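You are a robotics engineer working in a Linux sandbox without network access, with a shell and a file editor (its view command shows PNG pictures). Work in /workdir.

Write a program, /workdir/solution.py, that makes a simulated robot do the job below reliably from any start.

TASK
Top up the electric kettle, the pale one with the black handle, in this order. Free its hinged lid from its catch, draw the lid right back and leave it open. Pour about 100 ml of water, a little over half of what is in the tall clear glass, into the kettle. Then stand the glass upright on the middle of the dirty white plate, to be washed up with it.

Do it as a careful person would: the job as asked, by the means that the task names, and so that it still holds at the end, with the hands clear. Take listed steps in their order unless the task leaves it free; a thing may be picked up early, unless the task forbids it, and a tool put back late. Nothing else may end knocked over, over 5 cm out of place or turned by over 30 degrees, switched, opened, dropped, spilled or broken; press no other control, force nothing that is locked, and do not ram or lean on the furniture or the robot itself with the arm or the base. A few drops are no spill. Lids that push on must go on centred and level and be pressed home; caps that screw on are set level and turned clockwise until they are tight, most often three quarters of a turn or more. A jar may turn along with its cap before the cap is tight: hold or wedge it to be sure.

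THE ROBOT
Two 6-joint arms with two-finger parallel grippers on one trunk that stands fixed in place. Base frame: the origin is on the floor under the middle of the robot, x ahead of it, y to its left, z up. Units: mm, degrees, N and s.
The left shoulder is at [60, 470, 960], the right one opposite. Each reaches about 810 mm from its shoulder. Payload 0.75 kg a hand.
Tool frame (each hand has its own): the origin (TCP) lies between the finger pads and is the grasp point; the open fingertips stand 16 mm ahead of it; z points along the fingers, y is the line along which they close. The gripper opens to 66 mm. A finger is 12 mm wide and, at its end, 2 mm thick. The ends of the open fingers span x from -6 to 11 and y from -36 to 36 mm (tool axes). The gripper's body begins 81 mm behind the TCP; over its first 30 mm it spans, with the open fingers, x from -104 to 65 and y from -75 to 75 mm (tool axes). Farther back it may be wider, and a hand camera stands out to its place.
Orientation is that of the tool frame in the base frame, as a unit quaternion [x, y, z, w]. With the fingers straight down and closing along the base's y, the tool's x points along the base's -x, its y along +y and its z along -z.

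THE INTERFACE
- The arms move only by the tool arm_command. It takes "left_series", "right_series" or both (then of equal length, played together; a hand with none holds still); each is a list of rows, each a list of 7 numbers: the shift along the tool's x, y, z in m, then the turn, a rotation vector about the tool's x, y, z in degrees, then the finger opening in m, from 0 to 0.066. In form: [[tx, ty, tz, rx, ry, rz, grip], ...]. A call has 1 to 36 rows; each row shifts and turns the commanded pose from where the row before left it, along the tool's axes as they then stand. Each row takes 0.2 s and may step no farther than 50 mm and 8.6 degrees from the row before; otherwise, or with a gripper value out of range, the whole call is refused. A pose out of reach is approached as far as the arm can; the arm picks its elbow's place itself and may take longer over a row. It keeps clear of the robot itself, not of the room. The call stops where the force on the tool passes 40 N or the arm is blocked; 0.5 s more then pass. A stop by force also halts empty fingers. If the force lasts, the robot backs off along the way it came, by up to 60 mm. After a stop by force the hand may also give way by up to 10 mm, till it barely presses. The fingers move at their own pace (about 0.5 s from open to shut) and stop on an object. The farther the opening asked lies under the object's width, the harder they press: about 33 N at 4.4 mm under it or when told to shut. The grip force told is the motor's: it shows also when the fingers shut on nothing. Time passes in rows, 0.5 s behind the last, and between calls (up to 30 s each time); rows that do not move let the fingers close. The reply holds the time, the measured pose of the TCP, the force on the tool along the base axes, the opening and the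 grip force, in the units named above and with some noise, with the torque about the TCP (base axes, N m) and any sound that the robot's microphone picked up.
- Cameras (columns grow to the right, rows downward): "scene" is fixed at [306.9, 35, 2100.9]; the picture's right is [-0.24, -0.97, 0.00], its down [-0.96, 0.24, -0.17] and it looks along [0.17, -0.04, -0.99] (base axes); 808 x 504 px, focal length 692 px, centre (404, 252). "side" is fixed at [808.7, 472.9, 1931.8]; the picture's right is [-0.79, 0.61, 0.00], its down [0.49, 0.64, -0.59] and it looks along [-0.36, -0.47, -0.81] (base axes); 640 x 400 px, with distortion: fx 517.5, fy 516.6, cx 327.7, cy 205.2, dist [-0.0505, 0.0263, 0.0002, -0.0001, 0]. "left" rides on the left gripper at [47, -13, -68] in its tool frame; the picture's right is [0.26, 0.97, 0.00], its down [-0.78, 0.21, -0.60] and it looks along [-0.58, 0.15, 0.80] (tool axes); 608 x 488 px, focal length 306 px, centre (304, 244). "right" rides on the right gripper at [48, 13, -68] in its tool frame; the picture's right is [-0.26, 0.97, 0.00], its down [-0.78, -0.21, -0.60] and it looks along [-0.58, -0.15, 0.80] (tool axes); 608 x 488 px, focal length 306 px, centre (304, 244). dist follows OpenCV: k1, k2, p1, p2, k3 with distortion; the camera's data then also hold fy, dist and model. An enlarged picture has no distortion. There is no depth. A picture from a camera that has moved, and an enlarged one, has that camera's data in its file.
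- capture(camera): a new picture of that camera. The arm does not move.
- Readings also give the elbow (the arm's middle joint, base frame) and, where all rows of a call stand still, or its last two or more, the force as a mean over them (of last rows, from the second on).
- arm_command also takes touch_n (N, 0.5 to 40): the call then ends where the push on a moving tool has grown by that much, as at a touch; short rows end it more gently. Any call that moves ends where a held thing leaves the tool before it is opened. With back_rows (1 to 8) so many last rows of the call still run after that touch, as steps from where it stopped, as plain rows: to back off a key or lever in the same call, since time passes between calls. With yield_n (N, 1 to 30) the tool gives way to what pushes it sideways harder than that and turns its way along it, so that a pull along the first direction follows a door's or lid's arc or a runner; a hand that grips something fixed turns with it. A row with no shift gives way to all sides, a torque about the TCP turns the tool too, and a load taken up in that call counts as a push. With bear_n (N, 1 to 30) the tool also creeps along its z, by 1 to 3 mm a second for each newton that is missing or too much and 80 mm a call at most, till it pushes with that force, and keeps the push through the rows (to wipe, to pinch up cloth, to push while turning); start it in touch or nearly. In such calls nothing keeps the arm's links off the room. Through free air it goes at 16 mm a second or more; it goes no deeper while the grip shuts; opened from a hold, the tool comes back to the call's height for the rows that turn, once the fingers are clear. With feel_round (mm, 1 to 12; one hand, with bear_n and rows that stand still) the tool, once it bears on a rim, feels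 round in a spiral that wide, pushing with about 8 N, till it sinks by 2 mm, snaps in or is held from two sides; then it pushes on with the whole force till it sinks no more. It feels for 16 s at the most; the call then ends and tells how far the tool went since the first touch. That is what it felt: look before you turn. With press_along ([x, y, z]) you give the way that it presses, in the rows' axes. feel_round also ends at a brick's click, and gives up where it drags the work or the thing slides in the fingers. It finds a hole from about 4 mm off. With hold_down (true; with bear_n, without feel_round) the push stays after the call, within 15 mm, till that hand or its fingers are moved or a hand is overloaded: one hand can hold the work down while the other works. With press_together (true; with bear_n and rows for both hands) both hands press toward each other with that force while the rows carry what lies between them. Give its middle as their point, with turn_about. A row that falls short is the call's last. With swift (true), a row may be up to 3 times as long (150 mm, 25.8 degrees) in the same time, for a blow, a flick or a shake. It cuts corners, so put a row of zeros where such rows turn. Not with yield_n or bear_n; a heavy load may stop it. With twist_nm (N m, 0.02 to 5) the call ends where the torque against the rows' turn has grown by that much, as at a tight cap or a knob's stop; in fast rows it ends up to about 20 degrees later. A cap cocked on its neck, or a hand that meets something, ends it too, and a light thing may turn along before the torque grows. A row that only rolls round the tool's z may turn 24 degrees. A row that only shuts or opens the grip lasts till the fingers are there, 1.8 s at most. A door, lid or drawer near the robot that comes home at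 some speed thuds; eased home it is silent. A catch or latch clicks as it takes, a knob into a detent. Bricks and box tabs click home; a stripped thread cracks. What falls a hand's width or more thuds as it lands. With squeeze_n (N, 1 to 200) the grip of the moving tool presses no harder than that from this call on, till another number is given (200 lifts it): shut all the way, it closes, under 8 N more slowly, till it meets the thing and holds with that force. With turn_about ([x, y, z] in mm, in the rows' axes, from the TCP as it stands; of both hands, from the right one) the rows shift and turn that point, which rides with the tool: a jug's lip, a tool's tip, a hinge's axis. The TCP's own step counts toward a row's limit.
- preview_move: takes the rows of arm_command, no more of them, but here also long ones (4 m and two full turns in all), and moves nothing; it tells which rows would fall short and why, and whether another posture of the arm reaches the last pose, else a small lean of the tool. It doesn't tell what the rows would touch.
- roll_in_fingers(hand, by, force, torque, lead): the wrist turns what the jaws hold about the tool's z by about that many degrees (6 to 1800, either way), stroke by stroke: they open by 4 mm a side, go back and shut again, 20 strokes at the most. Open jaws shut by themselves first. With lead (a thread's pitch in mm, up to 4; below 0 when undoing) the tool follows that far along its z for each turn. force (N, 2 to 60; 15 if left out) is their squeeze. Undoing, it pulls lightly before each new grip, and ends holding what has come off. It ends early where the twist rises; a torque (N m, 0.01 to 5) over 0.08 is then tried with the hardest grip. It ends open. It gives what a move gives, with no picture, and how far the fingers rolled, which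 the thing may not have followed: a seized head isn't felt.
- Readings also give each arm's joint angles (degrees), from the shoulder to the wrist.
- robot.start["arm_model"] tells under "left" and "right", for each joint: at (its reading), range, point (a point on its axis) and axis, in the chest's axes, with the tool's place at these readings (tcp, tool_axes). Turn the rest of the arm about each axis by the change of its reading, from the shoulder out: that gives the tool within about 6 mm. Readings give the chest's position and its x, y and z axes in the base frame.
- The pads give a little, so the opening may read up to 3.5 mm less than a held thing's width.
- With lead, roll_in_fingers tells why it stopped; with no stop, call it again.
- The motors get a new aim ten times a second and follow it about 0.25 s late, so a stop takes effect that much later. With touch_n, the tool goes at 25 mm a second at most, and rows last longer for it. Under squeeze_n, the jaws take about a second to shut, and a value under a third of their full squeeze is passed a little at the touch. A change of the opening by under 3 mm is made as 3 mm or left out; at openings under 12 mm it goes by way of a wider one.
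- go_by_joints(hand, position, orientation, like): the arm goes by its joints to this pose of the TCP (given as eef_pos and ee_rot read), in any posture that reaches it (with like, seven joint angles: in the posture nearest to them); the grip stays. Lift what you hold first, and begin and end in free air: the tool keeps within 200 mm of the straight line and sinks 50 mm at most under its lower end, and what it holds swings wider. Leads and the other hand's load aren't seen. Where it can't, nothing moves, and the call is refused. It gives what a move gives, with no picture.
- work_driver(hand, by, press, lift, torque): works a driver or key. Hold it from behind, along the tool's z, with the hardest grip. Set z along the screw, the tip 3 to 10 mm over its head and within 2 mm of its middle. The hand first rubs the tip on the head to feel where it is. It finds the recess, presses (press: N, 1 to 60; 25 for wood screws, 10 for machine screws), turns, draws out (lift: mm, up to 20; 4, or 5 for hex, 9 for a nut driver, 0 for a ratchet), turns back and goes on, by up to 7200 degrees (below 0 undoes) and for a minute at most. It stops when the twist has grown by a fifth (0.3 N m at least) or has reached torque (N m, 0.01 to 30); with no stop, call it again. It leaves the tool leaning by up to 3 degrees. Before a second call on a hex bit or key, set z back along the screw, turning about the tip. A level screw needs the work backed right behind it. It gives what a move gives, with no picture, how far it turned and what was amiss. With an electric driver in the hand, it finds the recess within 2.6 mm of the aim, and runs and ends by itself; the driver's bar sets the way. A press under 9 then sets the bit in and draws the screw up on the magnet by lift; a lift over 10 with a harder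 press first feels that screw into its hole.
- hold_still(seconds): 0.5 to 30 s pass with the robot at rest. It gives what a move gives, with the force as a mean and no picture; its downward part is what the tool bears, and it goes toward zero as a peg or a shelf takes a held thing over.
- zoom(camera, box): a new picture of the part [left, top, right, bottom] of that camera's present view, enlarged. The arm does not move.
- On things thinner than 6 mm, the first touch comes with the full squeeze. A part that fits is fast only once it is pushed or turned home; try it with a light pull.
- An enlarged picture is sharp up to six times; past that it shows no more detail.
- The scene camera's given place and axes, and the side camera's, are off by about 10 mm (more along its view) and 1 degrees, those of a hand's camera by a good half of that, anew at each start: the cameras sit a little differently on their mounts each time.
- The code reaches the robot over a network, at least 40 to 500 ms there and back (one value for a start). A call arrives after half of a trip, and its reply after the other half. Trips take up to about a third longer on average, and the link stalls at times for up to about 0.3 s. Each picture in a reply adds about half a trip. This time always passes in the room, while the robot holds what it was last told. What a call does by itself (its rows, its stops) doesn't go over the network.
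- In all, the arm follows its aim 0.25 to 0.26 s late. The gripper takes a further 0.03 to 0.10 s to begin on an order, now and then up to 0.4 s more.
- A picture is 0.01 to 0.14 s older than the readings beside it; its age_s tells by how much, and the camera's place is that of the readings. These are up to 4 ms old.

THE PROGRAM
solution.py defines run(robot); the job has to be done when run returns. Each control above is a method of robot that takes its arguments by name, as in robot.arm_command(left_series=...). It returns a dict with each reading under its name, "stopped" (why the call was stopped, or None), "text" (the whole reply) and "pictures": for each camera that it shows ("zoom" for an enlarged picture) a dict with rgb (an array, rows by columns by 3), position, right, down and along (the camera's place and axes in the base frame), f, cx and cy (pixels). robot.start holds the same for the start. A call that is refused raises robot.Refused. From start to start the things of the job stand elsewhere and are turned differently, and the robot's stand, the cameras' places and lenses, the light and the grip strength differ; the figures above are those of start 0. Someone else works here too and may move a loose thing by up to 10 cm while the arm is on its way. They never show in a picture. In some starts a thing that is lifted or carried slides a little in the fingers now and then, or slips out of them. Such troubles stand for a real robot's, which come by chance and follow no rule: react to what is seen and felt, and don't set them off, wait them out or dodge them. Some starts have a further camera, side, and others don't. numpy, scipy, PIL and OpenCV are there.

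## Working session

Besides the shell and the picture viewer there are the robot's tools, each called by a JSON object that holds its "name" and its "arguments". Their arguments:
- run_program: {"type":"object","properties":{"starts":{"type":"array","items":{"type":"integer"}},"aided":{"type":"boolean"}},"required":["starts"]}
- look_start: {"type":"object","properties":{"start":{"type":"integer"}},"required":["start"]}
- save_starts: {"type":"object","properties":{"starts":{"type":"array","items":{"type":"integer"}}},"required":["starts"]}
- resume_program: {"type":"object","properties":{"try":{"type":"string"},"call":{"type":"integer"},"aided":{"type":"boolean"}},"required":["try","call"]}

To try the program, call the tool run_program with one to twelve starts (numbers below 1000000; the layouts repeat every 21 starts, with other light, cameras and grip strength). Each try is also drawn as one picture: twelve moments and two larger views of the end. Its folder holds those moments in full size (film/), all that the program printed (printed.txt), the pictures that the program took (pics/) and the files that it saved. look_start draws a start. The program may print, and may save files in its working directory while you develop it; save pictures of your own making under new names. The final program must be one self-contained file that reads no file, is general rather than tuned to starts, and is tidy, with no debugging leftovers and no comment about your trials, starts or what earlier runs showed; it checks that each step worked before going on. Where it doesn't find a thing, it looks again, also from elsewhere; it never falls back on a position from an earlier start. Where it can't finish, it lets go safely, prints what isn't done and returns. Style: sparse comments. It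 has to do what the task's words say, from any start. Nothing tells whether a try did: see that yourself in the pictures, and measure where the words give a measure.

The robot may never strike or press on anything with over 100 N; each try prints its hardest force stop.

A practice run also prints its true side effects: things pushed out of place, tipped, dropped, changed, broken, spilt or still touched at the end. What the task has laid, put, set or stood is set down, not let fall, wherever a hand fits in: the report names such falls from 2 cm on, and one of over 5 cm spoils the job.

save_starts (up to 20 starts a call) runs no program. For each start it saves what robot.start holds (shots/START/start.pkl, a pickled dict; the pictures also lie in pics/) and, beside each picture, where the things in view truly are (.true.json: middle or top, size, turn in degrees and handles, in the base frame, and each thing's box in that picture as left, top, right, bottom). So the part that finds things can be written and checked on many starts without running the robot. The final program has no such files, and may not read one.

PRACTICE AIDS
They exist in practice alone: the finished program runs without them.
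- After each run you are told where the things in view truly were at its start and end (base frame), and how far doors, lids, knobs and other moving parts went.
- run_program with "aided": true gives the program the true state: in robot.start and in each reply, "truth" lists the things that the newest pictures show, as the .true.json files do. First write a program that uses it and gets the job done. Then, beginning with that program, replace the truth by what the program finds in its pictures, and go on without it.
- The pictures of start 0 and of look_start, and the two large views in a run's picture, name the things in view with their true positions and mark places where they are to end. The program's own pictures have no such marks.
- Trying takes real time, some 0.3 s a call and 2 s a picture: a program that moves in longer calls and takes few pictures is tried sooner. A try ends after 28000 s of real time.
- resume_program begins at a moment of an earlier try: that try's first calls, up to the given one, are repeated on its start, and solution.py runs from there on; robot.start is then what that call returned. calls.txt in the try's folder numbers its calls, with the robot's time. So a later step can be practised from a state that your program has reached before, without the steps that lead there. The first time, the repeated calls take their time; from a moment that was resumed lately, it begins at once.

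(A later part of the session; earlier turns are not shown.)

```bash
cd /workdir; cat src/c_arm.py
```

```text
# ---------------------------------------------------------------- room to move

def cylinder_gap(p, radius, top):
    side, above = np.hypot(p[..., 0], p[..., 1]) - radius, p[..., 2] - top
    return np.hypot(side.clip(0), above.clip(0)) + np.maximum(side, above).clip(None, 0)


def rod_gap(p, a, b, radius):
    t = (((p - a) @ (b - a)) / ((b - a) @ (b - a))).clip(0, 1)
    return np.linalg.norm(p - a - t[..., None] * (b - a), axis=-1) - radius


def lid_gap(p, angle):
    p = swing(p, -np.asarray(angle, float))
    r = np.hypot(p[..., 0], p[..., 1])
    out = np.maximum(r - 58, -43 - p[..., 0])
    off = np.maximum(p[..., 2] - 209 + 7 * (r.clip(0, 58) / 58) ** 2, RIM - p[..., 2])
    return np.hypot(out.clip(0), off.clip(0)) + np.maximum(out, off).clip(None, 0)


class Room:
    """What is known of the things, and how far points are from them."""

    def __init__(self):
        self.kettle = self.glass = self.plate = self.wall = None
        self.held = False

    def in_kettle(self, points):
        return (points - self.kettle[:3]) @ rz(self.kettle[5])

    def kettle_gap(self, points, lid=None):
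        p = self.in_kettle(points)
        lid = [self.kettle[6]] if lid is None else lid
        switch = rz(-62)[:, 0]
        rods = [(HANDLE[0], HANDLE[2], 12), (HANDLE[2], HANDLE[3], 12), (HANDLE[3], HANDLE[5], 12),
                (HANDLE[5], HANDLE[7], 16), (xyz(-52, 0, 165), xyz(-64, 0, 184), 15),
                (80 * switch + 22 * UP, 108 * switch + 22 * UP, 17)]
        gaps = [cylinder_gap(p, kettle_radius(p[..., 2].clip(0, RIM)), RIM), lid_gap(p, lid)]
        return np.min(gaps + [rod_gap(p, *rod) for rod in rods], 0)

    def in_sight(self, eye, target):
        if self.kettle is None or apart(target, self.kettle) < 60:
            return True
        return self.kettle_gap(np.linspace(eye, target, 20)[None]).min() > 22

    def front(self):
        """The least x at which the glass stands safely on the counter."""
        return self.wall - 675

    def glass_gap(self, feet):
        return self.gap((feet + 20 * UP)[None], ('glass', 'counter'))[0] - 32

    def gap(self, points, skip=(), lid=None):
        """Distance of points (M, N, 3) from all that must not be touched."""
        x, y, z = np.moveaxis(points, -1, 0)
        gaps = [SIDE_WALL - y]
        if 'counter' not in skip:
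            gaps.append(z - COUNTER)
        if self.wall:
            gaps += [np.maximum(self.wall - 300 - x, z - 1150), np.maximum(self.wall - 370 - x, 1390 - z)]
        if self.kettle is None:
            gaps.append(np.maximum(230 - x, z - COUNTER - 235))
        else:
            gaps.append(self.kettle_gap(points, lid))
            if lid is None:
                knob = swing(KNOB[None, None], [self.kettle[6]])
                gaps.append(np.linalg.norm(self.in_kettle(points) - knob, axis=-1) - 13)
        if self.plate is not None and 'plate' not in skip:
            gaps.append(cylinder_gap(points - self.plate[:3], 135, 25))
        if not self.held and 'glass' not in skip:
            if self.glass is None:
                gaps.append(np.maximum(250 - x, z - COUNTER - GLASS_TOP))
            else:
                gaps.append(cylinder_gap(points - self.glass[:3], 32, GLASS_TOP))
        return np.min(gaps, 0)


# ---------------------------------------------------------------- arms

UPPER_ARM, FOREARM, HAND, KINK = 305.9, 300.0, 200.0, 11.3
JOINT_MIN = np.array([-120, -95, 34, -165, -98, -168])
JOINT_MAX = np.array([120, 66, 168, 165, 119, 168])
PARKED = np.array([0, -44, 112, 0, 45, 0.0])
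FACING_WALL = np.array([PARKED, [-5, -46, 120, 82, 36, 21], [-5, -46, 120, -82, 36, -21], [0, -30, 74, 0, 88, 0]])
HAND_BALLS = np.array(
    [(x, y, -87, 17) for x in (-12, 6) for y in range(-60, 61, 24)]
    + [(48, 8, -76, 21), (48, -8, -76, 21), (38, 0, -102, 22), (-85, 0, -113, 35), (-50, 0, -118, 20)]
    + [(0, 0, z, 42) for z in (-125, -150, -175, -200)], float)
FINGER = [(x, y, z) for z, xs, ys in ((16, (-1.6, 8.6), (0, 2)), (6, (-5, 11), (1, 6)), (-6, (-9, 14), (2, 11)),
                                      (-22, (-15, 18), (4, 18)), (-40, (-21, 23), (5, 25)), (-58, (-27, 27), (5, 28)))
          for x in xs for y in ys]
FINGER_COVER = [(-4, -1.5, 18), (11, -1.5, 18), (11, 4, 18), (-4, 4, 18), (-27, 5, -50), (-27, 33, -50),
                (21, 2, -25), (19, 23, -25), (22, 5, -45), (22, 33, -45)]


class Arm:
    def __init__(self, robot, name, room):
        self.robot, self.name, self.room = robot, name, room
        self.side = 1 if name == 'left' else -1
        self.shoulder = np.array([60, 470 * self.side, 960.0])
        self.signs = np.array([-self.side, 1, 1, -self.side, 1, -self.side])
        self.mount = nominal_mount(self.side)
        self.offset = np.zeros(6)   # the joints' true angles less their readings
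        self.load = None            # the held glass's foot and axis in the tool frame
        self.grip = WIDE
        self.strength = 1077.0
        self.calibrated, self.lost = False, True
        self.lead = np.zeros(3)     # how far the big joints are sent on against their friction
        self.note(robot.start)
        self.rest()

    def note(self, reply):
        read = np.delete(reply[self.name + '_joint angles'], 2) * self.signs
        self.reading = np.array(reply[self.name + '_eef_pos']), Rot.from_quat(reply[self.name + '_ee_rot']).as_matrix()
        self.q = read + self.offset
        p, self.R = self.links(self.q)[:2]
        self.p = p + self.reading[0] - self.links(read)[0]
        self.opening = reply[self.name + '_opening']
        stopped = reply['stopped'] or ''
        if self.load is not None and (self.opening < 48 or 'left the tool' in stopped):
            self.room.glass = np.r_[self.p[:2], COUNTER, 0, 0, 0]
            self.load, self.room.held = None, False
            self.give_up(Trouble('the glass has left the fingers'))
        if stopped:
            self.give_up(Trouble(f'the {self.name} arm {stopped}'))
        if 'out of reach' in reply['text']:
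            self.give_up(Short(f'the {self.name} arm fell short'))

    def give_up(self, trouble):
        self.rest()
        self.lost = True
        raise trouble

    def rest(self):
        self.goal, self.sent, self.posture = (self.p, self.R), self.reading, self.q

    def links(self, q):
        R = rz(q[0])
        elbow = self.shoulder + R @ ry(q[1] + KINK)[:, 2] * UPPER_ARM
        R = R @ ry(q[1] + q[2])
        wrist = elbow + R[:, 2] * FOREARM
        R = R @ rz(q[3]) @ ry(q[4]) @ rz(q[5])
        return wrist + R[:, 2] * HAND, R, elbow, wrist

    def solve(self, p, R, near):
        """The posture for a pose that is nearest to a given one, within the arm's limits or not."""
        w = p - R[:, 2] * HAND - self.shoulder
        bend = np.arccos(((w @ w - UPPER_ARM ** 2 - FOREARM ** 2) / (2 * UPPER_ARM * FOREARM)).clip(-1, 1))
        lean = np.arctan2(np.hypot(w[0], w[1]), w[2])
        lean -= np.arctan2(FOREARM * np.sin(bend), UPPER_ARM + FOREARM * np.cos(bend))
        lean, bend = np.degrees([lean, bend])
        M = (rz(bearing(w)) @ ry(lean + bend)).T @ R
        q4 = bearing(M[:, 2]) if np.hypot(M[0, 2], M[1, 2]) > 0.01 else near[3]
        q4 = near[3] + (q4 - near[3] + 90) % 180 - 90
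        M = rz(q4).T @ M
        return np.array([bearing(w), lean - KINK, bend + KINK, q4, bearing(M[[2, 0], 2]), bearing(M[1, [1, 0]])])

    def allowed(self, q):
        """Within the joints' ranges, with the wrist well ahead of the shoulder's axis."""
        ahead = np.sin(np.radians([q[1] + KINK, q[1] + q[2]])) @ [UPPER_ARM, FOREARM]
        return ahead > 60 and (q - self.offset > JOINT_MIN).all() and (q - self.offset < JOINT_MAX).all()

    def joints(self, p, R, near):
        q = self.solve(p, R, near)
        return q if self.allowed(q) else None

    def usual(self, p, R):
        """The posture for a pose with the wrist bent the way that leads to all others without a flip."""
        q = self.solve(p, R, PARKED)
        return self.solve(p, R, q - [0, 0, 0, 180 * np.sign(q[3]), 0, 0]) if q[4] < 0 and abs(q[3]) > 5 else q

    def trace(self, poses, near=None):
        """Postures along a path of poses; None if it is out of reach or the wrist would whip round."""
        out, near = [], self.usual(*poses[0]) if near is None else near
        for p, R in poses:
            q = self.joints(p, R, near)
            if q is None or (out and np.abs(q - near).max() > 32):
                return None
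            out.append(q)
            near = q
        return np.array(out)

    def stretch(self, postures):
        """A cost for working near the end of the reach."""
        return ((62 - postures[:, 2].min()).clip(0) / 10) ** 2

    def strain(self, postures):
        """The shoulder's load at each posture with the full glass, as a share of what it surely raises."""
        def moment(q):
            p, _, elbow, wrist = self.links(q)
            return np.dot([0.74, 0.8, 0.85], np.array([p, elbow, wrist]) - self.shoulder) @ rz(q[0])[:, 0]
        return np.array([moment(q) for q in postures]) / self.strength

    def tilt(self):
        return float(np.degrees(np.arccos((self.R @ self.load[1])[2].clip(-1, 1))))

    def holds_well(self):
        foot, axis = self.load
        return -foot @ axis < 92 and axis @ GRIP_AXIS > np.cos(np.radians(12))

    def glass_points(self):
        foot, axis = self.load
        t = np.linspace(0, 2 * np.pi, 10, endpoint=False)[:, None]
        side = unit(np.cross(axis, UP))
        hoop = 32 * (side * np.cos(t) + np.cross(axis, side) * np.sin(t))
        return np.concatenate([foot + h * axis + hoop for h in np.linspace(0, GLASS_TOP, 9)])

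    def room_left(self, postures, skip=(), lid=None, opening=None, fingers=True):
        """The least gap to the room at each posture."""
        p, R, elbow, wrist = (np.array(a) for a in zip(*map(self.links, postures)))
        balls = HAND_BALLS
        if fingers:
            tips = np.concatenate(finger_points(FINGER, self.opening if opening is None else opening))
            balls = np.r_[balls, np.c_[tips, np.ones(len(tips))]]
        if self.load is not None and 'load' not in skip:
            skin = self.glass_points()
            balls = np.r_[balls, np.c_[skin, np.ones(len(skin))]]
        hand = p[:, None] + balls[:, :3] @ R.transpose(0, 2, 1)
        forearm = elbow[:, None] + (wrist - elbow)[:, None] * np.linspace(0, 0.85, 6)[:, None]
        behind_elbow = np.array([[self.shoulder + rz(q[0]) @ ry(q[1])[:, 2] * 300] for q in postures])
        radii = np.r_[balls[:, 3], np.full(6, 44), 32]
        to_room = self.room.gap(np.concatenate([hand, forearm, behind_elbow], 1), skip, lid) - radii
        to_base = cylinder_gap(hand - self.shoulder, 85, 70) - balls[:, 3]
        return np.minimum(to_room.min(1), to_base.min(1))

    def give(self, q):
        """By how much weight and friction hold the three big joints off their aims."""
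        reach, laden = apart(self.links(q)[3], self.shoulder) / 1000, self.load is not None
        return (np.array([0, 0.1 - 3.9 * reach - 0.55 * laden, -0.28 - 0.37 * laden]),
                np.array([0.12, 0.42 + 1.45 * reach, 0.43]))

    def order(self, q):
        """The pose to ask for so that the arm comes to a posture."""
        weight, friction = self.give(q)
        turn, self.posture = (q - self.posture)[:3], q
        want = (self.lead + 12 * turn).clip(np.minimum(self.lead, -friction), np.maximum(self.lead, friction))
        self.lead = want + (want.clip(-friction, friction) - want) * (np.abs(turn) / 6).clip(0, 1)
        return self.links(q - self.offset + np.pad(weight + self.lead, (0, 3)))[:2]

    def rows_to(self, q):
        (p0, R0), self.sent = self.sent, self.order(q)
        shift, turn = self.sent[0] - p0, turn_of(R0.T @ self.sent[1])
        n = 1 + int(max(np.linalg.norm(shift) / 48, np.linalg.norm(turn) / 8.4))
        return [np.r_[shift @ R0 @ spin(turn * i / n) / n / 1000, turn / n, self.grip / 1000].tolist() for i in range(n)]

    def send(self, poses, **options):
        """One row to a pose, or more, turning the joints evenly, where the hand or the forearm has far to go."""
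        rows, self.posture = [], self.solve(*self.goal, self.q)
        for p, R in poses:
            q = self.solve(p, R, self.posture)
            size = max(np.linalg.norm(p - self.goal[0]) / 40, np.linalg.norm(turn_of(R.T @ self.goal[1])) / 7.5,
                       abs(q[3] - self.posture[3]) / 15)
            for posture in np.linspace(self.posture, q, 2 + int(size))[1:]:
                rows += self.rows_to(posture)
            self.goal = p, R
        for i in range(0, len(rows), 36):
            self.note(self.robot.arm_command(**{self.name + '_series': rows[i:i + 36]}, **options))
        if np.linalg.norm(self.goal[0] - self.p) > 70:
            self.give_up(Trouble(f'the {self.name} arm is held back'))

    def follow(self, poses, mm=20.0, degrees=5.0):
        """Move through poses, easing in and out, by about mm and degrees a row at most."""
        poses = [self.goal] + list(poses)
        legs = [(a, b[0] - a[0], turn_of(a[1].T @ b[1])) for a, b in zip(poses, poses[1:])]
        size = np.array([max(np.linalg.norm(d) / mm, np.linalg.norm(r) / degrees, 1e-6) for _, d, r in legs])
        pace = np.ones(int(np.ceil(size.sum())) + 2)
        pace[[0, -1]] = 0.35
        ends, rows = np.cumsum(size), []
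        for s in np.cumsum(pace) / pace.sum() * ends[-1]:
            i = min(np.searchsorted(ends, s), len(legs) - 1)
            (p, R), d, r = legs[i]
            part = 1 - (ends[i] - s) / size[i]
            rows.append((p + d * part, R @ spin(r * part)))
        self.send(rows)

    def settle(self, within=3.0):
        """In free air, make up for what is left of the joints' give."""
        for _ in range(4):
            off = np.linalg.norm(self.goal[0] - self.p)
            if off > 25:
                raise Trouble(f'the {self.name} hand is not where it was sent')
            if off < within:
                return
            miss = (self.solve(self.goal[0], self.R, self.q) - self.solve(self.p, self.R, self.q))[:3]
            miss *= np.abs(miss) > [0.08, 0.2, 0.2]
            friction = self.give(self.q)[1]
            back = (miss != 0) & (self.lead * np.sign(miss) < 0.3 * friction)
            self.lead = np.where(back, 0.5 * friction * np.sign(miss), self.lead + 0.6 * miss)
            self.send([self.goal])

    def set_grip(self, opening, **options):
        self.grip = opening
        self.send([self.goal] * 3, **options)

    def wait(self, seconds):
        self.send([self.goal] * round(seconds / 0.2))

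    def regain(self):
        """At the start and after a stop the motors' aim is unknown: set it anew, a little higher."""
        for lift in (12, 6, 20):
            self.rest()
            goal = self.p + lift * UP, self.R
            q = self.solve(*goal, self.q)
            p, R = self.order(q)
            with contextlib.suppress(self.robot.Refused):
                reply = self.robot.go_by_joints(hand=self.name, position=p.tolist(), orientation=Rot.from_matrix(R).as_quat().tolist(),
                                                like=np.insert((q - self.offset) * self.signs, 2, 0).tolist())
                self.goal, self.sent, self.lost = goal, (p, R), False
                return self.note(reply)
        self.rest()

    def back_off(self):
        """Open the fingers and, where they are close to something, draw them straight back."""
        self.set_grip(WIDE, squeeze_n=200)
        (p, R), gap = self.goal, self.room_left([self.q])[0]
        for back in (75, 50, 25) if gap < 25 else ():
            qs = self.trace([(p - R[:, 2] * t, R) for t in np.linspace(0, back, 4)], self.q)
            if qs is not None and self.room_left(qs[-1:])[0] > gap:
                return self.follow([(p - R[:, 2] * back, R)], 10)

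    def route(self, goal):
        """Postures to pass on a free way to a goal."""
        start = self.q
        ends = self.room_left([start, goal])

        def free(marks):
            if not all(map(self.allowed, marks[1:-1])):
                return False
            qs = np.concatenate([np.linspace(a, b, 2 + int(np.abs(b - a).max() / 3)) for a, b in zip(marks, marks[1:])])
            tcp = np.array([self.links(q)[0] for q in qs])
            need = np.min([end - 3 + 0.2 * np.linalg.norm(tcp - at, axis=1) for end, at in zip(ends, tcp[[0, -1]])], 0)
            return (self.room_left(qs) > np.minimum(need, 35)).all()

        def raised(q, shoulder, elbow, scatter=0):
            q = q - [0, shoulder, elbow, 0, 0, 0] + RNG.normal(0, scatter, 6)
            return np.r_[q[:4], max(q[4], min(start[4], goal[4], 20)), q[5]]

        ways = [[]]
        for lift in ((10, -3), (20, -6), (35, -10), (8, 16), (15, 30), (22, 44)):
            a, b = raised(start, *lift), raised(goal, *lift)
            ways += [[a], [b], [a, b]]
        ways += [[PARKED]] + [[raised(q, 15, RNG.choice([-5, 25]), 14) for q in (start, goal)] for _ in range(400)]
        for way in ways:
            if free([start] + way + [goal]):
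                return way + [goal]
        raise Trouble(f'the {self.name} arm has no free way')

    def travel(self, goal, way=None):
        """Take the empty hand to a posture, turning all joints evenly from each mark to the next."""
        for attempt in range(5):
            start = self.solve(*self.goal, self.q)
            if np.abs(goal - start).max() < 1.5:
                return
            marks, poses, way = [start] + (way or self.route(goal)), [], None
            for a, b in zip(marks, marks[1:]):
                rows = 2 + int(max(np.abs(b - a).max() / 5, np.linalg.norm(self.links(b)[0] - self.links(a)[0]) / 25))
                t = np.linspace(0, 1, rows + 1)[1:, None]
                poses += [self.links(q)[:2] for q in a + (b - a) * t * t * (3 - 2 * t)]
            try:
                self.send(poses)
            except Short:
                self.regain()
        raise Trouble(f'the {self.name} arm does not come to its posture')

    def look(self, at_load=False):
        """A picture from the hand, with the camera's true place and axes, and what blocks its view marked."""
        self.send([self.goal])
        view = View(self.robot.capture(camera=self.name)['pictures'][self.name])
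        view.eye, view.axes = self.p + self.R @ self.mount[0], self.R @ self.mount[1]
        for finger in finger_points(FINGER_COVER, self.opening):
            view.hide(self.p + finger @ self.R.T)
        if self.load is not None and not at_load:
            view.hide(self.p + self.glass_points() @ self.R.T)
        return view

    def facing_wall(self, postures):
        for yaw in (0, -10, -20):
            for q in postures:
                self.travel(np.r_[(q[0] + yaw) * self.side, q[1:]])
                yield

    def find_mount(self):
        """Find how the camera sits on the hand, from the dark fingers before the bright wall."""
        self.travel(PARKED)
        self.set_grip(30)
        views = [(self.look(), self.opening)]
        self.set_grip(WIDE)
        for _ in self.facing_wall([PARKED]):
            views.append((self.look(), self.opening))
            self.mount, value = fit_mount(views, self.side)
            if value > 0.42:
                break
        if value < 0.3:
            raise Trouble(f'the {self.name} camera does not show the fingers')

    def find_offsets(self):
        """Find by how much the joints' readings err, from the tiles on the wall."""
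        def misses(x):
            offset, cant = np.insert(x[:5], 1, 0), spin([*x[5:], 0])
            return np.array([turn_of(R.T @ self.links(read + offset)[1] @ cant) for read, R, _ in seen])

        seen, x = [], np.zeros(7)
        for _ in self.facing_wall(FACING_WALL):
            tiles = fit_tiles(self.look())
            if tiles is None:
                continue
            seen.append((self.q - self.offset, tiles[0] @ self.R, tiles[1]))
            x = least_squares(lambda x: np.r_[misses(x).ravel() / 0.4, x / [2, 3, 8, 5, 8, 0.8, 0.8]], x, loss='soft_l1').x
            change = np.insert(x[:5], 1, 0) - self.offset
            self.offset, self.q = self.offset + change, self.q + change
            self.goal = self.links(self.posture + change)[:2]
            good = np.linalg.norm(misses(x), axis=1) < 1
            if good.sum() == len(FACING_WALL):
                break
        if len(seen) < 3 or good.sum() < 3:
            raise Trouble(f'the {self.name} camera does not show the tiles')
        self.mount = tuple(spin([*x[5:], 0]) @ part for part in self.mount)
        self.room.wall = np.median([row[2] for row in seen])

    def calibrate(self):
        if self.lost:
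            self.regain()
        if not self.calibrated:
            self.find_mount()
            self.find_offsets()
            self.calibrated = True

    def upright(self, p, axis, swerve=0.0):
        """The pose at p that sets an axis of the tool upright, the fingers swerving from straight out."""
        return p, aim(bearing(p - self.shoulder) + swerve, np.degrees(np.arcsin(-axis[2])), bearing([-axis[0], axis[1]]))

    def viewpoints(self, target, distance, dip):
        """Free postures, best first, whose camera has a clear view down at a target, below the fingertips."""
        for farther, steeper, swerve in itertools.product((1, 0.8, 1.25, 1.6, 0.65), (0, 12, -10), (0, -20, 20, -40, 40)):
            R = aim(bearing(target - self.shoulder) + swerve, dip + steeper + 16)
            eye = target - aim(bearing(target - self.shoulder) + swerve, dip + steeper)[:, 2] * distance * farther
            q = self.joints(eye - R @ (self.mount[0] * [1, 0, 1]), R, PARKED)
            if q is not None and q[2] > 45 and self.room_left([q])[0] > 28 and self.room.in_sight(eye, target):
                yield q
```

```bash
cd /workdir; cat src/d_job.py; cat src/a_base.py; cat src/dbg.py
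```

```text
# ---------------------------------------------------------------- ways to open the lid

def placed(kettle, path):
    """Tool poses for rows (point of the kettle, tool axes there, point of the tool, lid angle)."""
    F = rz(kettle[5])
    return [(kettle[:3] + F @ (at - R @ point), F @ R) for at, R, point, _ in path]


def knob_path(yaw, pitch, slip):
    """Way in, swing and way out when the knob is pinched; it may pivot between the pads by slip."""
    pad = np.array([3.0, 0, 6])
    arc = [(swing(KNOB[None, None], [a])[0, 0], ry(a) @ aim(yaw, pitch) @ ry(slip * a / LID_OPEN), pad, a)
           for a in np.linspace(0, LID_OPEN + 5, 14)]
    (first, R0, _, _), (last, R1, _, _) = arc[0], arc[-1]
    return ([(first - R0[:, 2] * back + UP * up, R0, pad, 0) for back, up in ((70, 22), (35, 8), (15, 1))], arc,
            [(last - R1[:, 2] * back, R1, pad, LID_OPEN) for back in (15, 35, 60)])


def hook_path(yaw, pitch, roll):
    """Way in, swing and way out when the lower finger lifts the lid's edge from the spout."""
    tip = np.array([3.5, -np.sign(roll) * WIDE / 2, 16])
    R0 = aim(yaw, pitch, roll)
    way_in = [(xyz(-33, 0, 182) - back * aim(yaw, pitch - 11)[:, 2] + UP * up, R0, tip, 0)
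              for back, up in ((70, 32), (38, 6), (19, 0))]
    arc = [(HINGE + ry(a) @ xyz(-r, 0, -under), aim(yaw, np.interp(a, [0, 8, 60], [pitch, pitch, 14]), roll), tip, a)
           for a, r, under in ((0, 91.5, 17), (5, 88, 14), (10, 84, 13), (18, 80, 11), (26, 78, 6), (35, 76, 3),
                               (45, 76, 3), (55, 76, 3), (65, 76, 3), (75, 76, 3), (LID_OPEN + 3, 76, 3))]
    last, R1 = arc[-1][:2]
    return way_in, arc, [(last - R1[:, 2] * back, R1, tip, LID_OPEN) for back in (15, 35, 60)]


def lid_plans(arms, kettle):
    """Ways to open the lid, best first: (cost, arm, whether it pinches, path)."""
    plans = []
    for arm in arms:
        straight = bearing(kettle[:3] - arm.shoulder) - kettle[5]
        ways = [(abs(slip) / 12 + abs(swerve) / 40 + abs(pitch - 35) / 20, True, (straight + swerve, pitch, slip))
                for swerve in range(-72, 73, 8) for pitch in (25, 35, 45, 55) for slip in (0, -20, 20, -40, 40, 60)]
        ways += [(4 + abs(yaw) / 10 + abs(pitch - 50) / 8, False, (yaw, pitch, roll))
                 for yaw in range(-24, 25, 8) for pitch in (44, 50) for roll in (-90, 90)]
        for cost, pinch, numbers in sorted(ways, key=lambda way: way[0]):
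            if len(plans) > 5 and cost > sorted(plan[0] for plan in plans)[5]:
                break
            parts = (knob_path if pinch else hook_path)(*numbers)
            path = sum(parts, [])
            qs = arm.trace(placed(kettle, path))
            if qs is None:
                continue
            lids = np.array([row[3] for row in path])
            gap = arm.room_left(qs, lid=lids, fingers=False).min()
            touch = min(arm.room_left(qs, lid=lids, opening=o).min() for o in (24, 50)) if pinch else 0
            if gap > 6 and touch > -0.5:
                whip, bend = np.abs(np.diff(qs[:, 3])).max(), np.abs(qs[:, 4]).min()
                cost += arm.stretch(qs) + max(0, 20 - gap) / 5 + max(0, whip - 14) / 4 + max(0, 16 - bend) / 3
                plans.append((cost, arm, pinch, parts))
    return sorted(plans, key=lambda plan: plan[0])


# ---------------------------------------------------------------- ways with the glass

GRIP_AXIS = aim(0, GRIP_PITCH).T @ UP
GRIP_LOAD = (np.array([2.0, 0, 3]) - GRIP_HEIGHT * GRIP_AXIS, GRIP_AXIS)


def holding(arm, load, foot, swerve, back=0.0):
    """The tool pose that has the glass upright on a foot, or that far short of it."""
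    p = foot
    for _ in range(3):
        R = arm.upright(p, load[1], swerve)[1]
        p = foot - R @ load[0] - back * unit(np.cross(R[:, 1], UP)) * np.sign(np.cross(R[:, 1], UP) @ R[:, 2])
    return arm.upright(p, load[1], swerve)


def stances(arm, foot, load=GRIP_LOAD):
    """Ways to stand the hand round a glass at a foot, best first: (cost, swerve)."""
    ways = []
    for swerve in (0, 18, -18, 30, -30):
        poses = [holding(arm, load, foot + UP * up, swerve, back) for back, up in ((115, 20), (85, 8), (60, 0), (30, 0), (0, 0))]
        qs = arm.trace(poses + [holding(arm, load, foot + UP * up, swerve) for up in (30, 60)])
        if qs is not None and np.abs(qs[:, 3]).max() < 150 and qs[:, 2].min() > 47:
            gap = arm.room_left(qs, ('glass', 'load', 'counter', 'plate'), opening=WIDE).min()
            if gap > 12:
                ways.append((abs(swerve) / 10 + arm.stretch(qs) + max(0, 35 - gap) / 6, swerve))
    return sorted(ways)


def lifting_place(arm, foot, swerve):
    """Where the glass can be lifted: too far out it is first slid nearer. None where nothing is free for that."""
    slides = sorted(itertools.product(range(0, 150, 10), (0, 20, -20, 40, -40, 55, -55, 70, -70)))
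    for length, askew in slides:
        way = np.linspace(foot, foot + length * rz(bearing(arm.shoulder - foot) + askew)[:, 0], 5)
        if arm.strain([arm.usual(*holding(arm, GRIP_LOAD, way[-1], swerve))])[0] > 1:
            continue
        qs = arm.trace([holding(arm, GRIP_LOAD, place, swerve) for place in way])
        if qs is not None and (not length or way[-1, 0] > arm.room.front()):
            for_hand = arm.room_left(qs, ('glass', 'load', 'counter', 'plate')).min()
            for_glass = arm.room.glass_gap(way)
            if for_hand > 12 and for_glass.min() > min(22, for_glass[0] - 1):
                return way[-1]
    return None


def grasp_plan(arm, foot):
    """How to pick up a glass at a foot: (cost, swerve, lifting place), or None."""
    for cost, swerve in stances(arm, foot):
        place = lifting_place(arm, foot, swerve)
        if place is not None:
            return cost + apart(place, foot) / 30, swerve, place
    return None


class Pour:
    """A way of tipping the glass over the kettle's mouth about a level axis; the lip may be higher, nearer the spout or short."""

    def __init__(self, arm, heading, toward, higher, aside, short):
        self.arm, self.heading, self.way = arm, heading, rz(toward)[:, 0]
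        self.higher, self.aside, self.short = higher, aside, short

    def lip(self, tilt):
        """Where the glass's lip is, from the kettle's foot."""
        marks = [0, 15, 30, 50, 62, 75]
        short = np.interp(tilt, marks, [125, 102, 76, 40, 22, 14]) + self.short * min(1, tilt / 50)
        height = RIM + self.higher + np.interp(tilt, marks, [50, 56, 58, 54, 48, 36])
        return height * UP - self.aside * rz(self.arm.room.kettle[5])[:, 0] - short * self.way

    def pose(self, load, tilt):
        foot, axis = load
        tip = spin(np.cross(UP, self.way) * tilt)
        R = tip @ aim(self.heading, np.degrees(np.arcsin(-axis[2])), bearing([-axis[0], axis[1]]))
        return self.arm.room.kettle[:3] + self.lip(tilt) - tip @ (GLASS_TOP * UP + 30 * self.way) - R @ foot, R

    def path(self, load, start, end):
        return [self.pose(load, t) for t in np.linspace(start, end, 2 + int(abs(end - start) / 6))]


def pour_plans(arm, load):
    """Ways for an arm to pour, best first: (cost, pour)."""
    straight, plans, before = bearing(arm.room.kettle[:3] - arm.shoulder), [], arm.load
    ways = [(abs(swerve) / 60 + abs(skew) / 40 + higher / 12 + (aside - 6) / 8 + short / 9,
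             Pour(arm, straight + swerve, straight + swerve + side * (90 - skew), higher, aside, short))
            for swerve in range(-72, 73, 12) for side in (1, -1) for skew in (-15, 0, 15, 30, 42, 54, 66)
            for higher in (0, 14, 28) for aside, short in ((6, 0), (15, 0), (24, 0), (6, 9), (15, 9), (6, 16))]
    arm.load = load
    for cost, pour in sorted(ways, key=lambda way: way[0]):
        if len(plans) > 2 and cost > min(plan[0] for plan in plans):
            break
        qs = arm.trace(pour.path(load, 0, 84)) if np.hypot(*pour.lip(84)[:2]) < 35 else None
        if qs is None or np.abs(qs[:, 4]).min() < 9 or arm.strain(qs).max() > 1.005:
            continue
        gap = arm.room_left(qs, ('glass',), opening=61).min()
        if gap > 7:
            whip = np.abs(np.diff(qs[:, 3])).max()
            plans.append((cost + arm.stretch(qs) + max(0, 21 - gap) / 2.5 + max(0, whip - 12) / 4, pour))
    arm.load = before
    return sorted(plans, key=lambda plan: plan[0])


def carry_path(arm, goal):
    """Poses that take the held glass, upright, to a tool pose."""
    def state(p, R):
        return np.r_[p, (bearing(R[:, 2]) - bearing(p - arm.shoulder) + 180) % 360 - 180]

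    def drawn_back(s, height, back, swerve):
        return np.r_[s[:2] - back * unit(s[:2] - arm.shoulder[:2]), max(s[2], height), s[3] * swerve]

    def states(way):
        marks = [start] + way + [end]
        return np.concatenate([np.linspace(a, b, 2 + int(np.abs((b - a) * [1, 1, 1, 7]).max() / 14))[:-1]
                               for a, b in zip(marks, marks[1:])] + [[end]])

    start, end, roll = state(*arm.goal), state(*goal), arm.usual(*goal)[3]
    ways = [[]]
    for height, back, swerve in itertools.product((0, 1090, 1150, 1230, 1330), (0, 70, 140, 210, 280), (1, 0)):
        a, b = (drawn_back(s, height, back, swerve) for s in (start, end))
        up, down = (drawn_back(s, height, back / 4, 1) for s in (start, end))
        ways += [[a], [b], [a, b], [up, a, b], [a, b, down], [up, a, b, down]]
    ways += [[np.r_[(s[:3] + arm.shoulder) / 2 + RNG.normal([0, 0, 120], 90), RNG.choice([0, s[3]])] for s in (start, end)]
             for _ in range(200)]
    for wanted, whip in ((30, 18), (14, 32)):
        for way in sorted(map(states, ways), key=len):
            poses = [arm.upright(s[:3], arm.load[1], s[3]) for s in way]
            qs = arm.trace(poses, arm.q)
            if qs is None or abs(qs[-1, 3] - roll) > 60 or np.abs(np.diff(qs[:, 3])).max() > whip:
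                continue
            if ((np.diff(qs[:, 1]) < -0.1) & (arm.strain(qs[:-1]) > 1.01)).any():
                continue
            gaps = arm.room_left(qs)
            need = np.min([gaps[i] - 2 + 0.15 * np.linalg.norm(way[:, :3] - way[i, :3], axis=1) for i in (0, -1)], 0)
            if (gaps > np.minimum(need, wanted)).all():
                return poses
    raise Trouble(f'the {arm.name} arm has no free way with the glass')


"""Top up the kettle: open its lid, pour in 100 ml from the glass, stand the glass on the plate.

Units are mm and degrees. A thing's pose is a row: place of its foot (3), rotation vector (3)
and, for the kettle, the angle of its lid. A tool pose is (TCP, axes).
"""
import contextlib
import functools
import itertools

import cv2
import numpy as np
from scipy import ndimage as ndi
from scipy.optimize import least_squares
from scipy.spatial.transform import Rotation as Rot

COUNTER = 910.0
SIDE_WALL = 640.0
WIDE = 66.0
POUR_ML = 100.0
CLINGING_ML = 6.0   # stays in the tipped glass beyond what its shape holds
UP = np.array([0.0, 0.0, 1.0])
RNG = np.random.default_rng(0)


class Trouble(Exception):
    """A step did not work."""


class Short(Trouble):
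    """An arm fell short of a pose without meeting anything."""


def unit(v):
    return v / np.maximum(np.linalg.norm(v, axis=-1, keepdims=True), 1e-9)


def xyz(x, y, z):
    return np.stack(np.broadcast_arrays(x, y, z), -1).astype(float)


def spin(degrees):
    return Rot.from_rotvec(np.array(degrees, float), degrees=True).as_matrix()


def turn_of(R):
    return Rot.from_matrix(R).as_rotvec(degrees=True)


def rz(degrees):
    c, s = np.cos(np.radians(degrees)), np.sin(np.radians(degrees))
    return np.array([[c, -s, 0], [s, c, 0], [0, 0, 1]])


def ry(degrees):
    c, s = np.cos(np.radians(degrees)), np.sin(np.radians(degrees))
    return np.array([[c, 0, s], [0, 1, 0], [-s, 0, c]])


def aim(yaw, pitch, roll=0.0):
    """Tool axes with the fingers toward yaw and pitched down; unrolled, the camera is underneath."""
    return rz(yaw) @ ry(90 + pitch) @ rz(roll)


def bearing(v):
    return np.degrees(np.arctan2(v[1], v[0]))


def apart(a, b):
    return float(np.hypot(a[0] - b[0], a[1] - b[1]))


# ---------------------------------------------------------------- shapes of the things

# Kettle: x toward the handle, z up from the foot.
RIM = 196.0
LID_OPEN = 82.0
HINGE = np.array([58.5, 0, 199])
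KNOB = np.array([-15.5, 0, 222.2])
HANDLE = xyz([64, 85, 100, 121, 123, 125, 101, 80], 0, [178, 178, 178, 164, 110, 65, 46, 40])
GLASS_TOP, GLASS_FLOOR, GLASS_WALL = 150.0, 13.0, 2.3
GRIP_HEIGHT, GRIP_PITCH = 68.0, 14.0
PLATE_FLOOR = 6.0


def kettle_radius(z):
    return 79 - 0.1145 * (z - 20)


def glass_radius(z):
    return 30 + 0.01 * z


def water_ml(level=GLASS_TOP, tilt=0.0):
    """What the glass holds up to a level, or at most at a tilt."""
    z = np.linspace(GLASS_FLOOR, level, 200)
    r = glass_radius(z) - GLASS_WALL
    c = ((r[-1] - (GLASS_TOP - z) / np.tan(np.radians(max(tilt, 1e-3)))) / r).clip(-1, 1) if tilt else -1
    return float(np.mean(r ** 2 * (np.arccos(c) - c * np.sqrt(1 - c * c))) * (level - GLASS_FLOOR) / 1000)


def kept_at(tilt):
    return water_ml(tilt=tilt) + CLINGING_ML


def tilt_keeping(ml):
    tilts = np.arange(90, 20, -0.5)
    return float(np.interp(ml, [kept_at(t) for t in tilts], tilts))


def swing(points, angle):
    """Points (1 or M, ..., 3) of the shut lid, with the lid opened by each of M angles."""
    a = np.radians(angle).reshape((-1,) + (1,) * (points.ndim - 2))
    u, v, w = np.moveaxis(points - HINGE, -1, 0)
    return HINGE + xyz(u * np.cos(a) + w * np.sin(a), v, w * np.cos(a) - u * np.sin(a))




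# ======== development only
import pickle as _pk, traceback as _tb, time as _tm
np.set_printoptions(suppress=True, linewidth=170, precision=1)
_N = [0]; _LOG = []; _T = {}; _SUM = []; _COUNT = ('swing_lid', 'grasp', 'set_down', 'tip')
def _keep(view, name, pose):
    _N[0] += 1
    _LOG.append(dict(n=_N[0], name=name, pose=np.array(pose), png=cv2.imencode('.png', view.rgb)[1], f=view.f, centre=view.centre, T=dict(_T), eye=view.eye, axes=view.axes, clear=np.packbits(view.clear > 0)))
    return _N[0]
def _log(*a):
    open('log.txt', 'a').write(' '.join(str(x) for x in a) + '\n')
_sharp = sharpness
def sharpness(view, outline, pose):
    v = _sharp(view, outline, pose); name = outline.__name__
    t = _T.get({'kettle_outline': 'kettle lid', 'glass_outline': 'tall glass', 'held_outline': 'tall glass', 'plate_outline': 'dinner plate'}.get(name))
    extra = ''
    if t:
        c = pose[:3] + (spin(pose[3:6]) @ UP * 75 if name in ('glass_outline', 'held_outline') else 0)
        ref = np.array(t['centre'], float)
        if name == 'kettle_outline':
            k = _T.get('electric kettle')
            if k:
                ref = np.r_[np.array(k['centre'][:2]) - 28.5 * rz(k['yaw'])[:2, 0], COUNTER]
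                extra = f" dyaw {(pose[5] - k['yaw'] + 180) % 360 - 180:.1f} lid {t['now']}"
        if name == 'plate_outline': ref[2] = COUNTER
        extra = f'err {c - ref}' + extra + (f" tilt {t.get('tilt')}" if name in ('glass_outline', 'held_outline') else '')
    _log(f'  #{_keep(view, name, pose)} {name} {pose} sharp {v:.2f} {extra}')
    return v
_level = level_scores
def level_scores(view, glass):
    r = _level(view, glass); v = LEVELS[r.argmax()]
    _log(f'  #{_keep(view, "level_outline", np.r_[glass[:3] + v * spin(glass[3:])[:, 2], 0, 0, 0])} level {v:.1f} ml {water_ml(v):.1f} score {r.max():.2f}'); _LOG[-1]['glass'] = glass; return r
def _wrap(cls, name, show=None):
    f = getattr(cls, name)
    def g(self, *a, **k):
        if not show: _log(name, *[x.name if isinstance(x, Arm) else x for x in a if not isinstance(x, (list, tuple))])
        try: r = f(self, *a, **k)
        except Trouble as e: _log('  TROUBLE in', name, e); _SUM.append(f'TROUBLE {e}'[:110]) if not getattr(e, 'told', 0) else 0; e.told = 1; raise
        except Exception as e: _log(_tb.format_exc()); _SUM.append('EXC ' + repr(e)); raise
        if name in _COUNT: _SUM.append(name + ':' + ''.join(x.name[0] for x in a if isinstance(x, Arm)) + ('' if r is None or r is True else '!'))
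        if show: _log('  ->', name, str(show(self, r)).replace('array', ''))
        return r
    setattr(cls, name, g)
for _n in ('see_kettle', 'see_plate', 'see_glass', 'swing_lid', 'pick_up', 'grasp', 'set_down', 'tip', 'take', 'line_up', 'carry', 'let_go', 'open_lid', 'top_up', 'stand_glass'): _wrap(Job, _n)
for _n in ('kettle_from_above', 'plate_from_above'): _wrap(Job, _n, lambda s, r: r)
_wrap(Job, 'see_load', lambda s, r: [(a.load[0] + GRIP_HEIGHT * a.load[1], (a.load[1] * 57.3), a.opening) for a in s.arms if a.load])
_wrap(Job, 'water_seen', lambda s, r: (_SUM.append(f'{r:.0f}ml' + (f'(t{s.tipped:.1f} m{water_ml(tilt=s.tipped):.0f})' if s.tipped else '')), round(r, 1), s.tipped))
_wrap(Arm, 'calibrate', lambda s, r: (s.name, s.mount[0], s.offset, s.room.wall))
_wrap(Arm, 'regain', lambda s, r: (s.name, s.q, s.p - s.goal[0]))
_wrap(Arm, 'travel', lambda s, r: (s.name, s.q, s.p - s.goal[0]))
_wrap(Arm, 'settle', lambda s, r: (s.name, s.q, s.p - s.goal[0], turn_of(s.R.T @ s.goal[1]), 'lead', s.lead*10))
_wrap(Arm, 'follow', lambda s, r: (s.name, s.q, s.p - s.goal[0]))
_wrap(Arm, 'set_grip', lambda s, r: s.opening)
_note = Arm.note
def _n2(self, reply):
    if 'sound' in reply['text'] or 'heard' in reply['text']: _log('  SOUND', [l for l in reply['text'].split('\n') if 'sound' in l or 'heard' in l])
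    return _note(self, reply)
Arm.note = _n2
_lk = likeness
def likeness(*a):
    v = _lk(*a); _log('  likeness', round(v, 2)); return v
_fp = find_plate
def find_plate(view, near, reach, rise):
    r = _fp(view, near, reach, rise); _log(f'  #{_keep(view, "plate_outline", r[0])} find_plate {r[0]} {r[1]:.2f}'); return r
_fb = find_body
def find_body(view, near, reach):
    r = _fb(view, near, reach); _log(f'  find_body {r[0]} {r[1]:.2f}'); return r
_ft = fit_tiles
def fit_tiles(view):
    r = _ft(view); _log('  tiles', r and (turn_of(r[0]), round(r[1]))); return r
_ls = least_squares
def least_squares(f, x, **k):
    r = _ls(f, x, **k); _log('  offsets', r.x, 'resid', r.fun[:-7] * .4); return r
_print = print
def print(*a): _log('  PRINT', *a); _print(*a) if a[0] != 'down' else None
_look = Arm.look
def _l2(self, **k):
    v = _look(self, **k); _log(f'  #{_keep(v, "look", np.zeros(6))} look {self.name} q {self.q}'); _LOG[-1].update(q=self.q, R=self.R, p=self.p, offset=self.offset, arm=self.name); return v
Arm.look = _l2
class _Spy:
    def __init__(s, r): s._r = r; s.start = r.start; s.Refused = r.Refused; s._see(r.start)
    def _see(s, reply):
        for t in reply.get('truth') or []: _T[t['name']] = t
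    def __getattr__(s, n):
        f = getattr(s._r, n)
        def g(**k):
            try: r = f(**k)
            except s.Refused as e: _log('  REFUSED', n, e); raise
            s._see(r)
            if 'left_force' in r: _LAST[0] = r
            if r.get('stopped'): _log('  STOPPED', r['stopped'])
            if 'out of reach' in r.get('text', ''): _log('  SHORT', [l for l in r['text'].split('\n') if 'out of reach' in l])
            return r
        return g
_REC = []; _FINE = [False]; _ROWS = [False]
_send = Arm.send
def _s2(self, poses, **o):
    for part in ([[p] for p in poses] if _FINE[0] else [poses]):
        try: _send(self, part, **o)
        finally:
            _REC.append(dict(arm=self.name, sent=self.sent, q=self.q.copy(), p=self.p, R=self.R, load=self.load, n=len(part), force=_LAST[0][self.name + '_force'], fine=_FINE[0], T=dict(_T), offset=self.offset))
        if _FINE[0] and 'electric kettle' in _T or _ROWS[0]:
            k = _T['electric kettle']
            _log('    row', self.p - self.goal[0], turn_of(self.goal[1].T @ self.R), 'F', _LAST[0][self.name + '_force'], 'open', self.opening, 'kettle', np.array(k['centre'][:2]) - 28.5 * rz(k['yaw'])[:2, 0], k['centre'][2], k['yaw'], k.get('tilt'), 'lid', _T['kettle lid']['now'], 'q', self.q)
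Arm.send = _s2
_LAST = [None]
_run = run
def run(robot):
    try: _run(_Spy(robot))
    except Exception: print(_tb.format_exc()); _log(_tb.format_exc())
    finally: _print(*_SUM); _pk.dump(_LOG, open('views.pkl', 'wb')); _pk.dump(_REC, open('rec.pkl', 'wb'))
```

```bash
cd /workdir; ls runs | tail -8; cat dev/lg.sh; cat dev/rec.py; sh dev/lg.sh 032_start70 stand_glass 200 | head -60
```

```text
031_start1031
031_start1032
031_start1033
031_start1034
031_start1035
032_start63
032_start70
032_start72
sed -n "/^${2:-take}/,\$p" /workdir/runs/$1/log.txt | grep -v "> travel\|> follow\| look \|set_grip" | cut -c1-${3:-170}
import sys,pickle,numpy as np
sys.path.insert(0,'/workdir/dev'); import sol
np.set_printoptions(suppress=True,precision=1,linewidth=200)
R=pickle.load(open(f'/workdir/runs/{sys.argv[1]}/rec.pkl','rb'))
a=int(sys.argv[2]) if len(sys.argv)>2 else 0; b=int(sys.argv[3]) if len(sys.argv)>3 else len(R)
for i,r in list(enumerate(R))[a:b]:
    arm=sol.Arm.__new__(sol.Arm); arm.shoulder=np.array([60,470*(1 if r['arm']=='left' else -1),960.])
    qs=arm.solve(*r['sent'],r['q'])+r.get('offset',0)
    print(i,r['arm'][0],r['n'],'L' if r['load'] else ' ',r['p'],r['q'],'dq',qs-r['q'],'F',r['force'])
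stand_glass
take right
  #71 find_plate [ 445.7 -348.1  923.     0.     0.     0. ] 1.10
  -> plate_from_above [ 429.8 -370.2  914.2    0.     0.     0. ]
set_down right [ 429.8 -370.2  920.2] <bound method Job.plate_middle of <<run_path>.Job object at 0x7ff611215550>>
carry right
  #73 held_outline [ 206.4  -32.3 1004.7    1.2    0.3   -0. ] sharp 0.15 err [-0.2  1.1 -0.3] tilt 1
  -> see_load [(([ 0.9, -0.2,  4.4]), ([-55.5,  -0. , -14.2]), 61.0)]
  #75 held_outline [ 318.2 -204.1  988.     0.9    0.5    0. ] sharp 0.16 err [0.8 0.7 1. ] tilt 1
  -> see_load [(([-0.5, -0.3,  4.1]), ([-55.7,  -0.1, -13.6]), 61.0)]
  #77 held_outline [ 425.8 -367.7  975.4    2.3    3.8    0.1] sharp 0.17 err [ 1.8  2.2 10.2] tilt 1
  -> see_load [(([-9. ,  0.8,  2.4]), ([-56.5,  -0.4,  -9.4]), 61.0)]
  #78 find_plate [ 446.  -348.3  921.3    0.     0.     0. ] 1.09
  -> plate_from_above [ 430.4 -369.9  914.2    0.     0.     0. ]
  -> settle ('right', ([  40.3,   -3.5,  144.6, -112.1,   60.2,  144.1]), ([-0.4, -0.9, -1.9]), ([ 0.2, -1. , -0.7]), 'lead', ([1.2, 7.6, 4.3]))
see_glass right
  #80 glass_outline [ 408.4 -367.3  917.2    0.     0.     0. ] sharp 0.29 err [ 0.4 -0.3  1.2] tilt 0
  #81 level 43.2 ml 74.4 score 0.69
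  #82 find_plate [ 421.7 -343.   922.2    0.     0.     0. ] 1.11
  -> plate_from_above [ 405.7 -364.8  914.2    0.     0.     0. ]
  likeness 0.96
```

```bash
cd /workdir; python3 dev/show.py s=1.2 c=2 032_start70 75 77; python3 dev/rec.py 032_start70 | tail -22; grep -n "def fit_held_glass" -A32 src/b_see.py; grep -n "def held_outline" -A22 src/b_see.py
```

```text
97 r 26 L [ 267.4   92.4 1153.8] [ 73.5  10.6  84.9 -41.5  17.  123.8] dq [ 0.  -3.1 -0.6 -0.1 -0.1  0.3] F [4.2, 16.6, -4.0]
98 r 6 L [ 266.6   91.5 1156.7] [ 73.2  10.2  84.9 -38.9  16.6 123.1] dq [ 0.  -2.9 -1.  -0.9 -0.4  0.9] F [0.5, 10.0, -6.7]
99 r 20 L [ 267.    91.2 1159.1] [ 73.2  10.1  84.9 -38.9  16.5 123.1] dq [ 0.  -2.8 -1.  -0.9 -0.3  0.9] F [2.0, 8.6, -5.2]
100 r 10 L [ 258.4   98.3 1147.7] [ 77.   12.5  82.3 -51.4  24.7 119.8] dq [ 0.4 -0.5 -1.5 -0.4  0.5 -0.4] F [-2.2, -18.0, -8.9]
101 r 5 L [ 258.4   98.6 1148.2] [ 77.   12.5  82.2 -51.4  24.7 119.8] dq [ 0.4 -0.5 -1.4 -0.4  0.5 -0.4] F [-0.9, -16.9, -7.6]
102 r 18 L [ 221.9  127.8 1077.7] [ 89.2  27.5  75.9 -81.4  51.2  96.8] dq [ 0.3 -0.7 -1.1 -1.   0.3 -0.5] F [1.4, -19.2, -5.0]
103 r 10 L [ 221.7  128.1 1078.1] [ 89.3  27.6  75.7 -81.4  51.3  96.8] dq [ 0.2 -0.8 -0.9 -1.   0.2 -0.5] F [1.3, -16.3, -4.7]
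104 r 1 L [ 221.7  128.2 1078.2] [ 89.3  27.6  75.7 -81.5  51.3  96.8] dq [ 0.2 -0.8 -0.9 -0.9  0.2 -0.5] F [0.8, -11.1, -3.0]
105 r 11 L [ 203.2  -35.6 1074.7] [ 93.   -0.1 117.3 -91.   56.2 114.9] dq [-0.  -2.  -0.8 -0.3  0.6 -0.8] F [-1.5, 16.2, -5.1]
106 r 1 L [ 203.3  -35.9 1074.6] [ 93.   -0.1 117.4 -91.1  56.2 114.9] dq [-0.  -2.  -0.9 -0.2  0.6 -0.8] F [-1.8, 16.8, -4.2]
107 r 12 L [ 314.2 -205.2 1056.7] [ 73.7 -15.3 137.6 -93.1  58.3 120.5] dq [ 0.2 -1.3 -0.7 -0.6  0.6  0. ] F [2.9, 14.9, -3.7]
108 r 1 L [ 314.6 -205.8 1056.6] [ 73.6 -15.4 137.7 -93.1  58.3 120.5] dq [ 0.3 -1.2 -0.8 -0.6  0.6  0. ] F [1.9, 14.1, -6.0]
109 r 12 L [ 425.4 -369.5 1034.9] [  40.   -12.3  140.  -101.1   53.7  127.8] dq [ 0.1 -0.8 -1.3  0.2  0.3 -1.1] F [-11.4, -6.3, -4.1]
110 r 1 L [ 425.8 -370.1 1035. ] [  39.9  -12.2  139.9 -101.2   53.7  127.9] dq [ 0.2 -0.9 -1.2  0.3  0.3 -1.2] F [-11.0, -5.6, -2.4]
111 r 7 L [ 425.4 -371.   993.8] [  40.3   -3.5  144.6 -112.1   60.2  144.1] dq [ 0.4 -0.3 -0.3 -0.3  1.2 -0.3] F [2.8, 1.2, 4.3]
112 r 9 L [ 428.8 -370.1  985.7] [  40.2    0.1  144.9 -115.5   63.6  148.4] dq [ 0.5  0.3  0.5  0.6 -0.1  0.8] F [5.1, -0.8, 14.3]
113 r 3   [ 428.  -370.7  978. ] [  40.2    1.1  145.2 -115.5   63.6  150.1] dq [ 0.5 -0.1  0.5  0.6 -0.1 -0.9] F [5.7, 3.2, 12.0]
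114 r 8   [ 382.5 -363.6  983.1] [  48.2   -6.5  152.1 -110.1   64.8  147.2] dq [ 0.9 -1.6  0.   0.4  0.8 -0.6] F [11.5, 6.8, -5.9]
115 r 6   [ 313.3 -357.1 1002.7] [ 66.4 -21.9 160.  -96.8  70.4 137.6] dq [ 1.2 -1.4  0.   0.7  1.3 -0.7] F [7.5, 9.0, -3.3]
116 r 29   [ 282.9 -411.3 1116.3] [ 14.4 -50.  126.6   0.5  62.7  -0.6] dq [ 0.6 -0.9 -1.2 -0.5  0.1  0.6] F [0.1, 3.1, -7.5]
117 r 1   [ 283.  -411.3 1116.8] [ 14.4 -50.  126.6   0.5  62.7  -0.6] dq [ 0.6 -0.9 -1.2 -0.5  0.1  0.6] F [1.2, 3.7, -6.3]
118 r 8   [ 356.7 -472.5 1244.9] [ -1.6 -44.  112.7   2.4  45.3  -2.3] dq [ 1.5  0.2 -1.4 -2.4 -0.3  2.3] F [-6.6, 3.1, -9.3]
310:def fit_held_glass(view, near, grip, between):
311-    """The pose of the glass in the fingers, from where it last sat; between is the line along which they close."""
312-    score, axis = matcher(view, held_outline, rim_grain), spin(near[3:]) @ UP
313-    between = unit(between - axis * (between @ axis))
314-    frame = np.array([axis, between, np.cross(axis, between)])
315-
316-    def poses(x):
317-        turn = x[:, 3:] @ frame[1:]
318-        return np.c_[grip + np.einsum('mij,mj->mi', spin(turn), near[:3] - grip + x[:, :3] @ frame), near[3:] + turn]
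319-
320-    def likely(x, sigma):
321-        return score(poses(x), sigma) - 0.003 * np.log1p((x / [4, 1, 4, 1.5, 1]) ** 2) @ [2, 1, 1, 1, 1] - (x[:, 0] < -61)
322-
323-    grid = np.array(list(itertools.product(np.arange(-60, 12, 1.5), [0], range(-9, 10, 3), range(-12, 13, 4), [0])))
324-    seeds = [np.zeros(5)] + peaks(likely, grid, 2, 6, 5)
325-    return poses(climb(likely, seeds, [1.5, 0.7, 2, 2, 0.7], (2, 1.3, 1))[0][None])[0]
326-
327-
328-LEVELS = np.arange(22, 118, 0.25)
329-
330-
331-def level_outline(eye, x):
332-    near, far = ring(29.3, 0, 36), ring(28.3, 0, 36)
333-    return gather(eye, (near, facing(eye, near, 0)), (far, ~facing(eye, far, 0) & (eye[:, 2:] > 0)))
334-
335-
336-def level_scores(view, glass):
337-    """For each height in an upright glass, how well the water's edge fits there."""
338-    x = np.pad(glass[:3] + LEVELS[:, None] * spin(glass[3:])[:, 2], ((0, 0), (0, 3)))
339-    return ndi.gaussian_filter1d(matcher(view, level_outline)(x, 1), 2)
340-
341-
342-# ---------------------------------------------------------------- where a hand camera truly is
111:def held_outline(eye, x):
112-    """From close by, the inner wall shows too above the water."""
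113-    return gather(eye, glass_outline(eye, x), flanks(eye, lambda z: glass_radius(z) - GLASS_WALL, 95, 140, 3))
114-
115-
116-def plate_outline(eye, x):
117-    return gather(eye, (ring(134, 24, 36), 1))
118-
119-
120-def body_outline(eye, x):
121-    base = ring(78.2, 18, 10)
122-    return gather(eye, flanks(eye, kettle_radius, 25, 165, 3), (base, facing(eye, base)), (ring(58, 194, 10), 1))
123-
124-
125-def spouted(strokes):
126-    grow = 1 + 0.336 * (1 - np.abs(np.arctan2(strokes[..., 1], -strokes[..., 0])) / 0.59).clip(0) ** 1.8
127-    return strokes * xyz(grow, grow, 1)
128-
129-
130-def past_body(eye, strokes):
131-    mid = strokes[..., K // 2, :]
132-    p = mid[:, :, None] + unit(eye[:, None] - mid)[:, :, None] * np.array([[10], [30], [60], [100], [150]])
133-    return ~((np.hypot(p[..., 0], p[..., 1]) < kettle_radius(p[..., 2]) - 2) & (p[..., 2] < RIM - 1)).any(-1)
```

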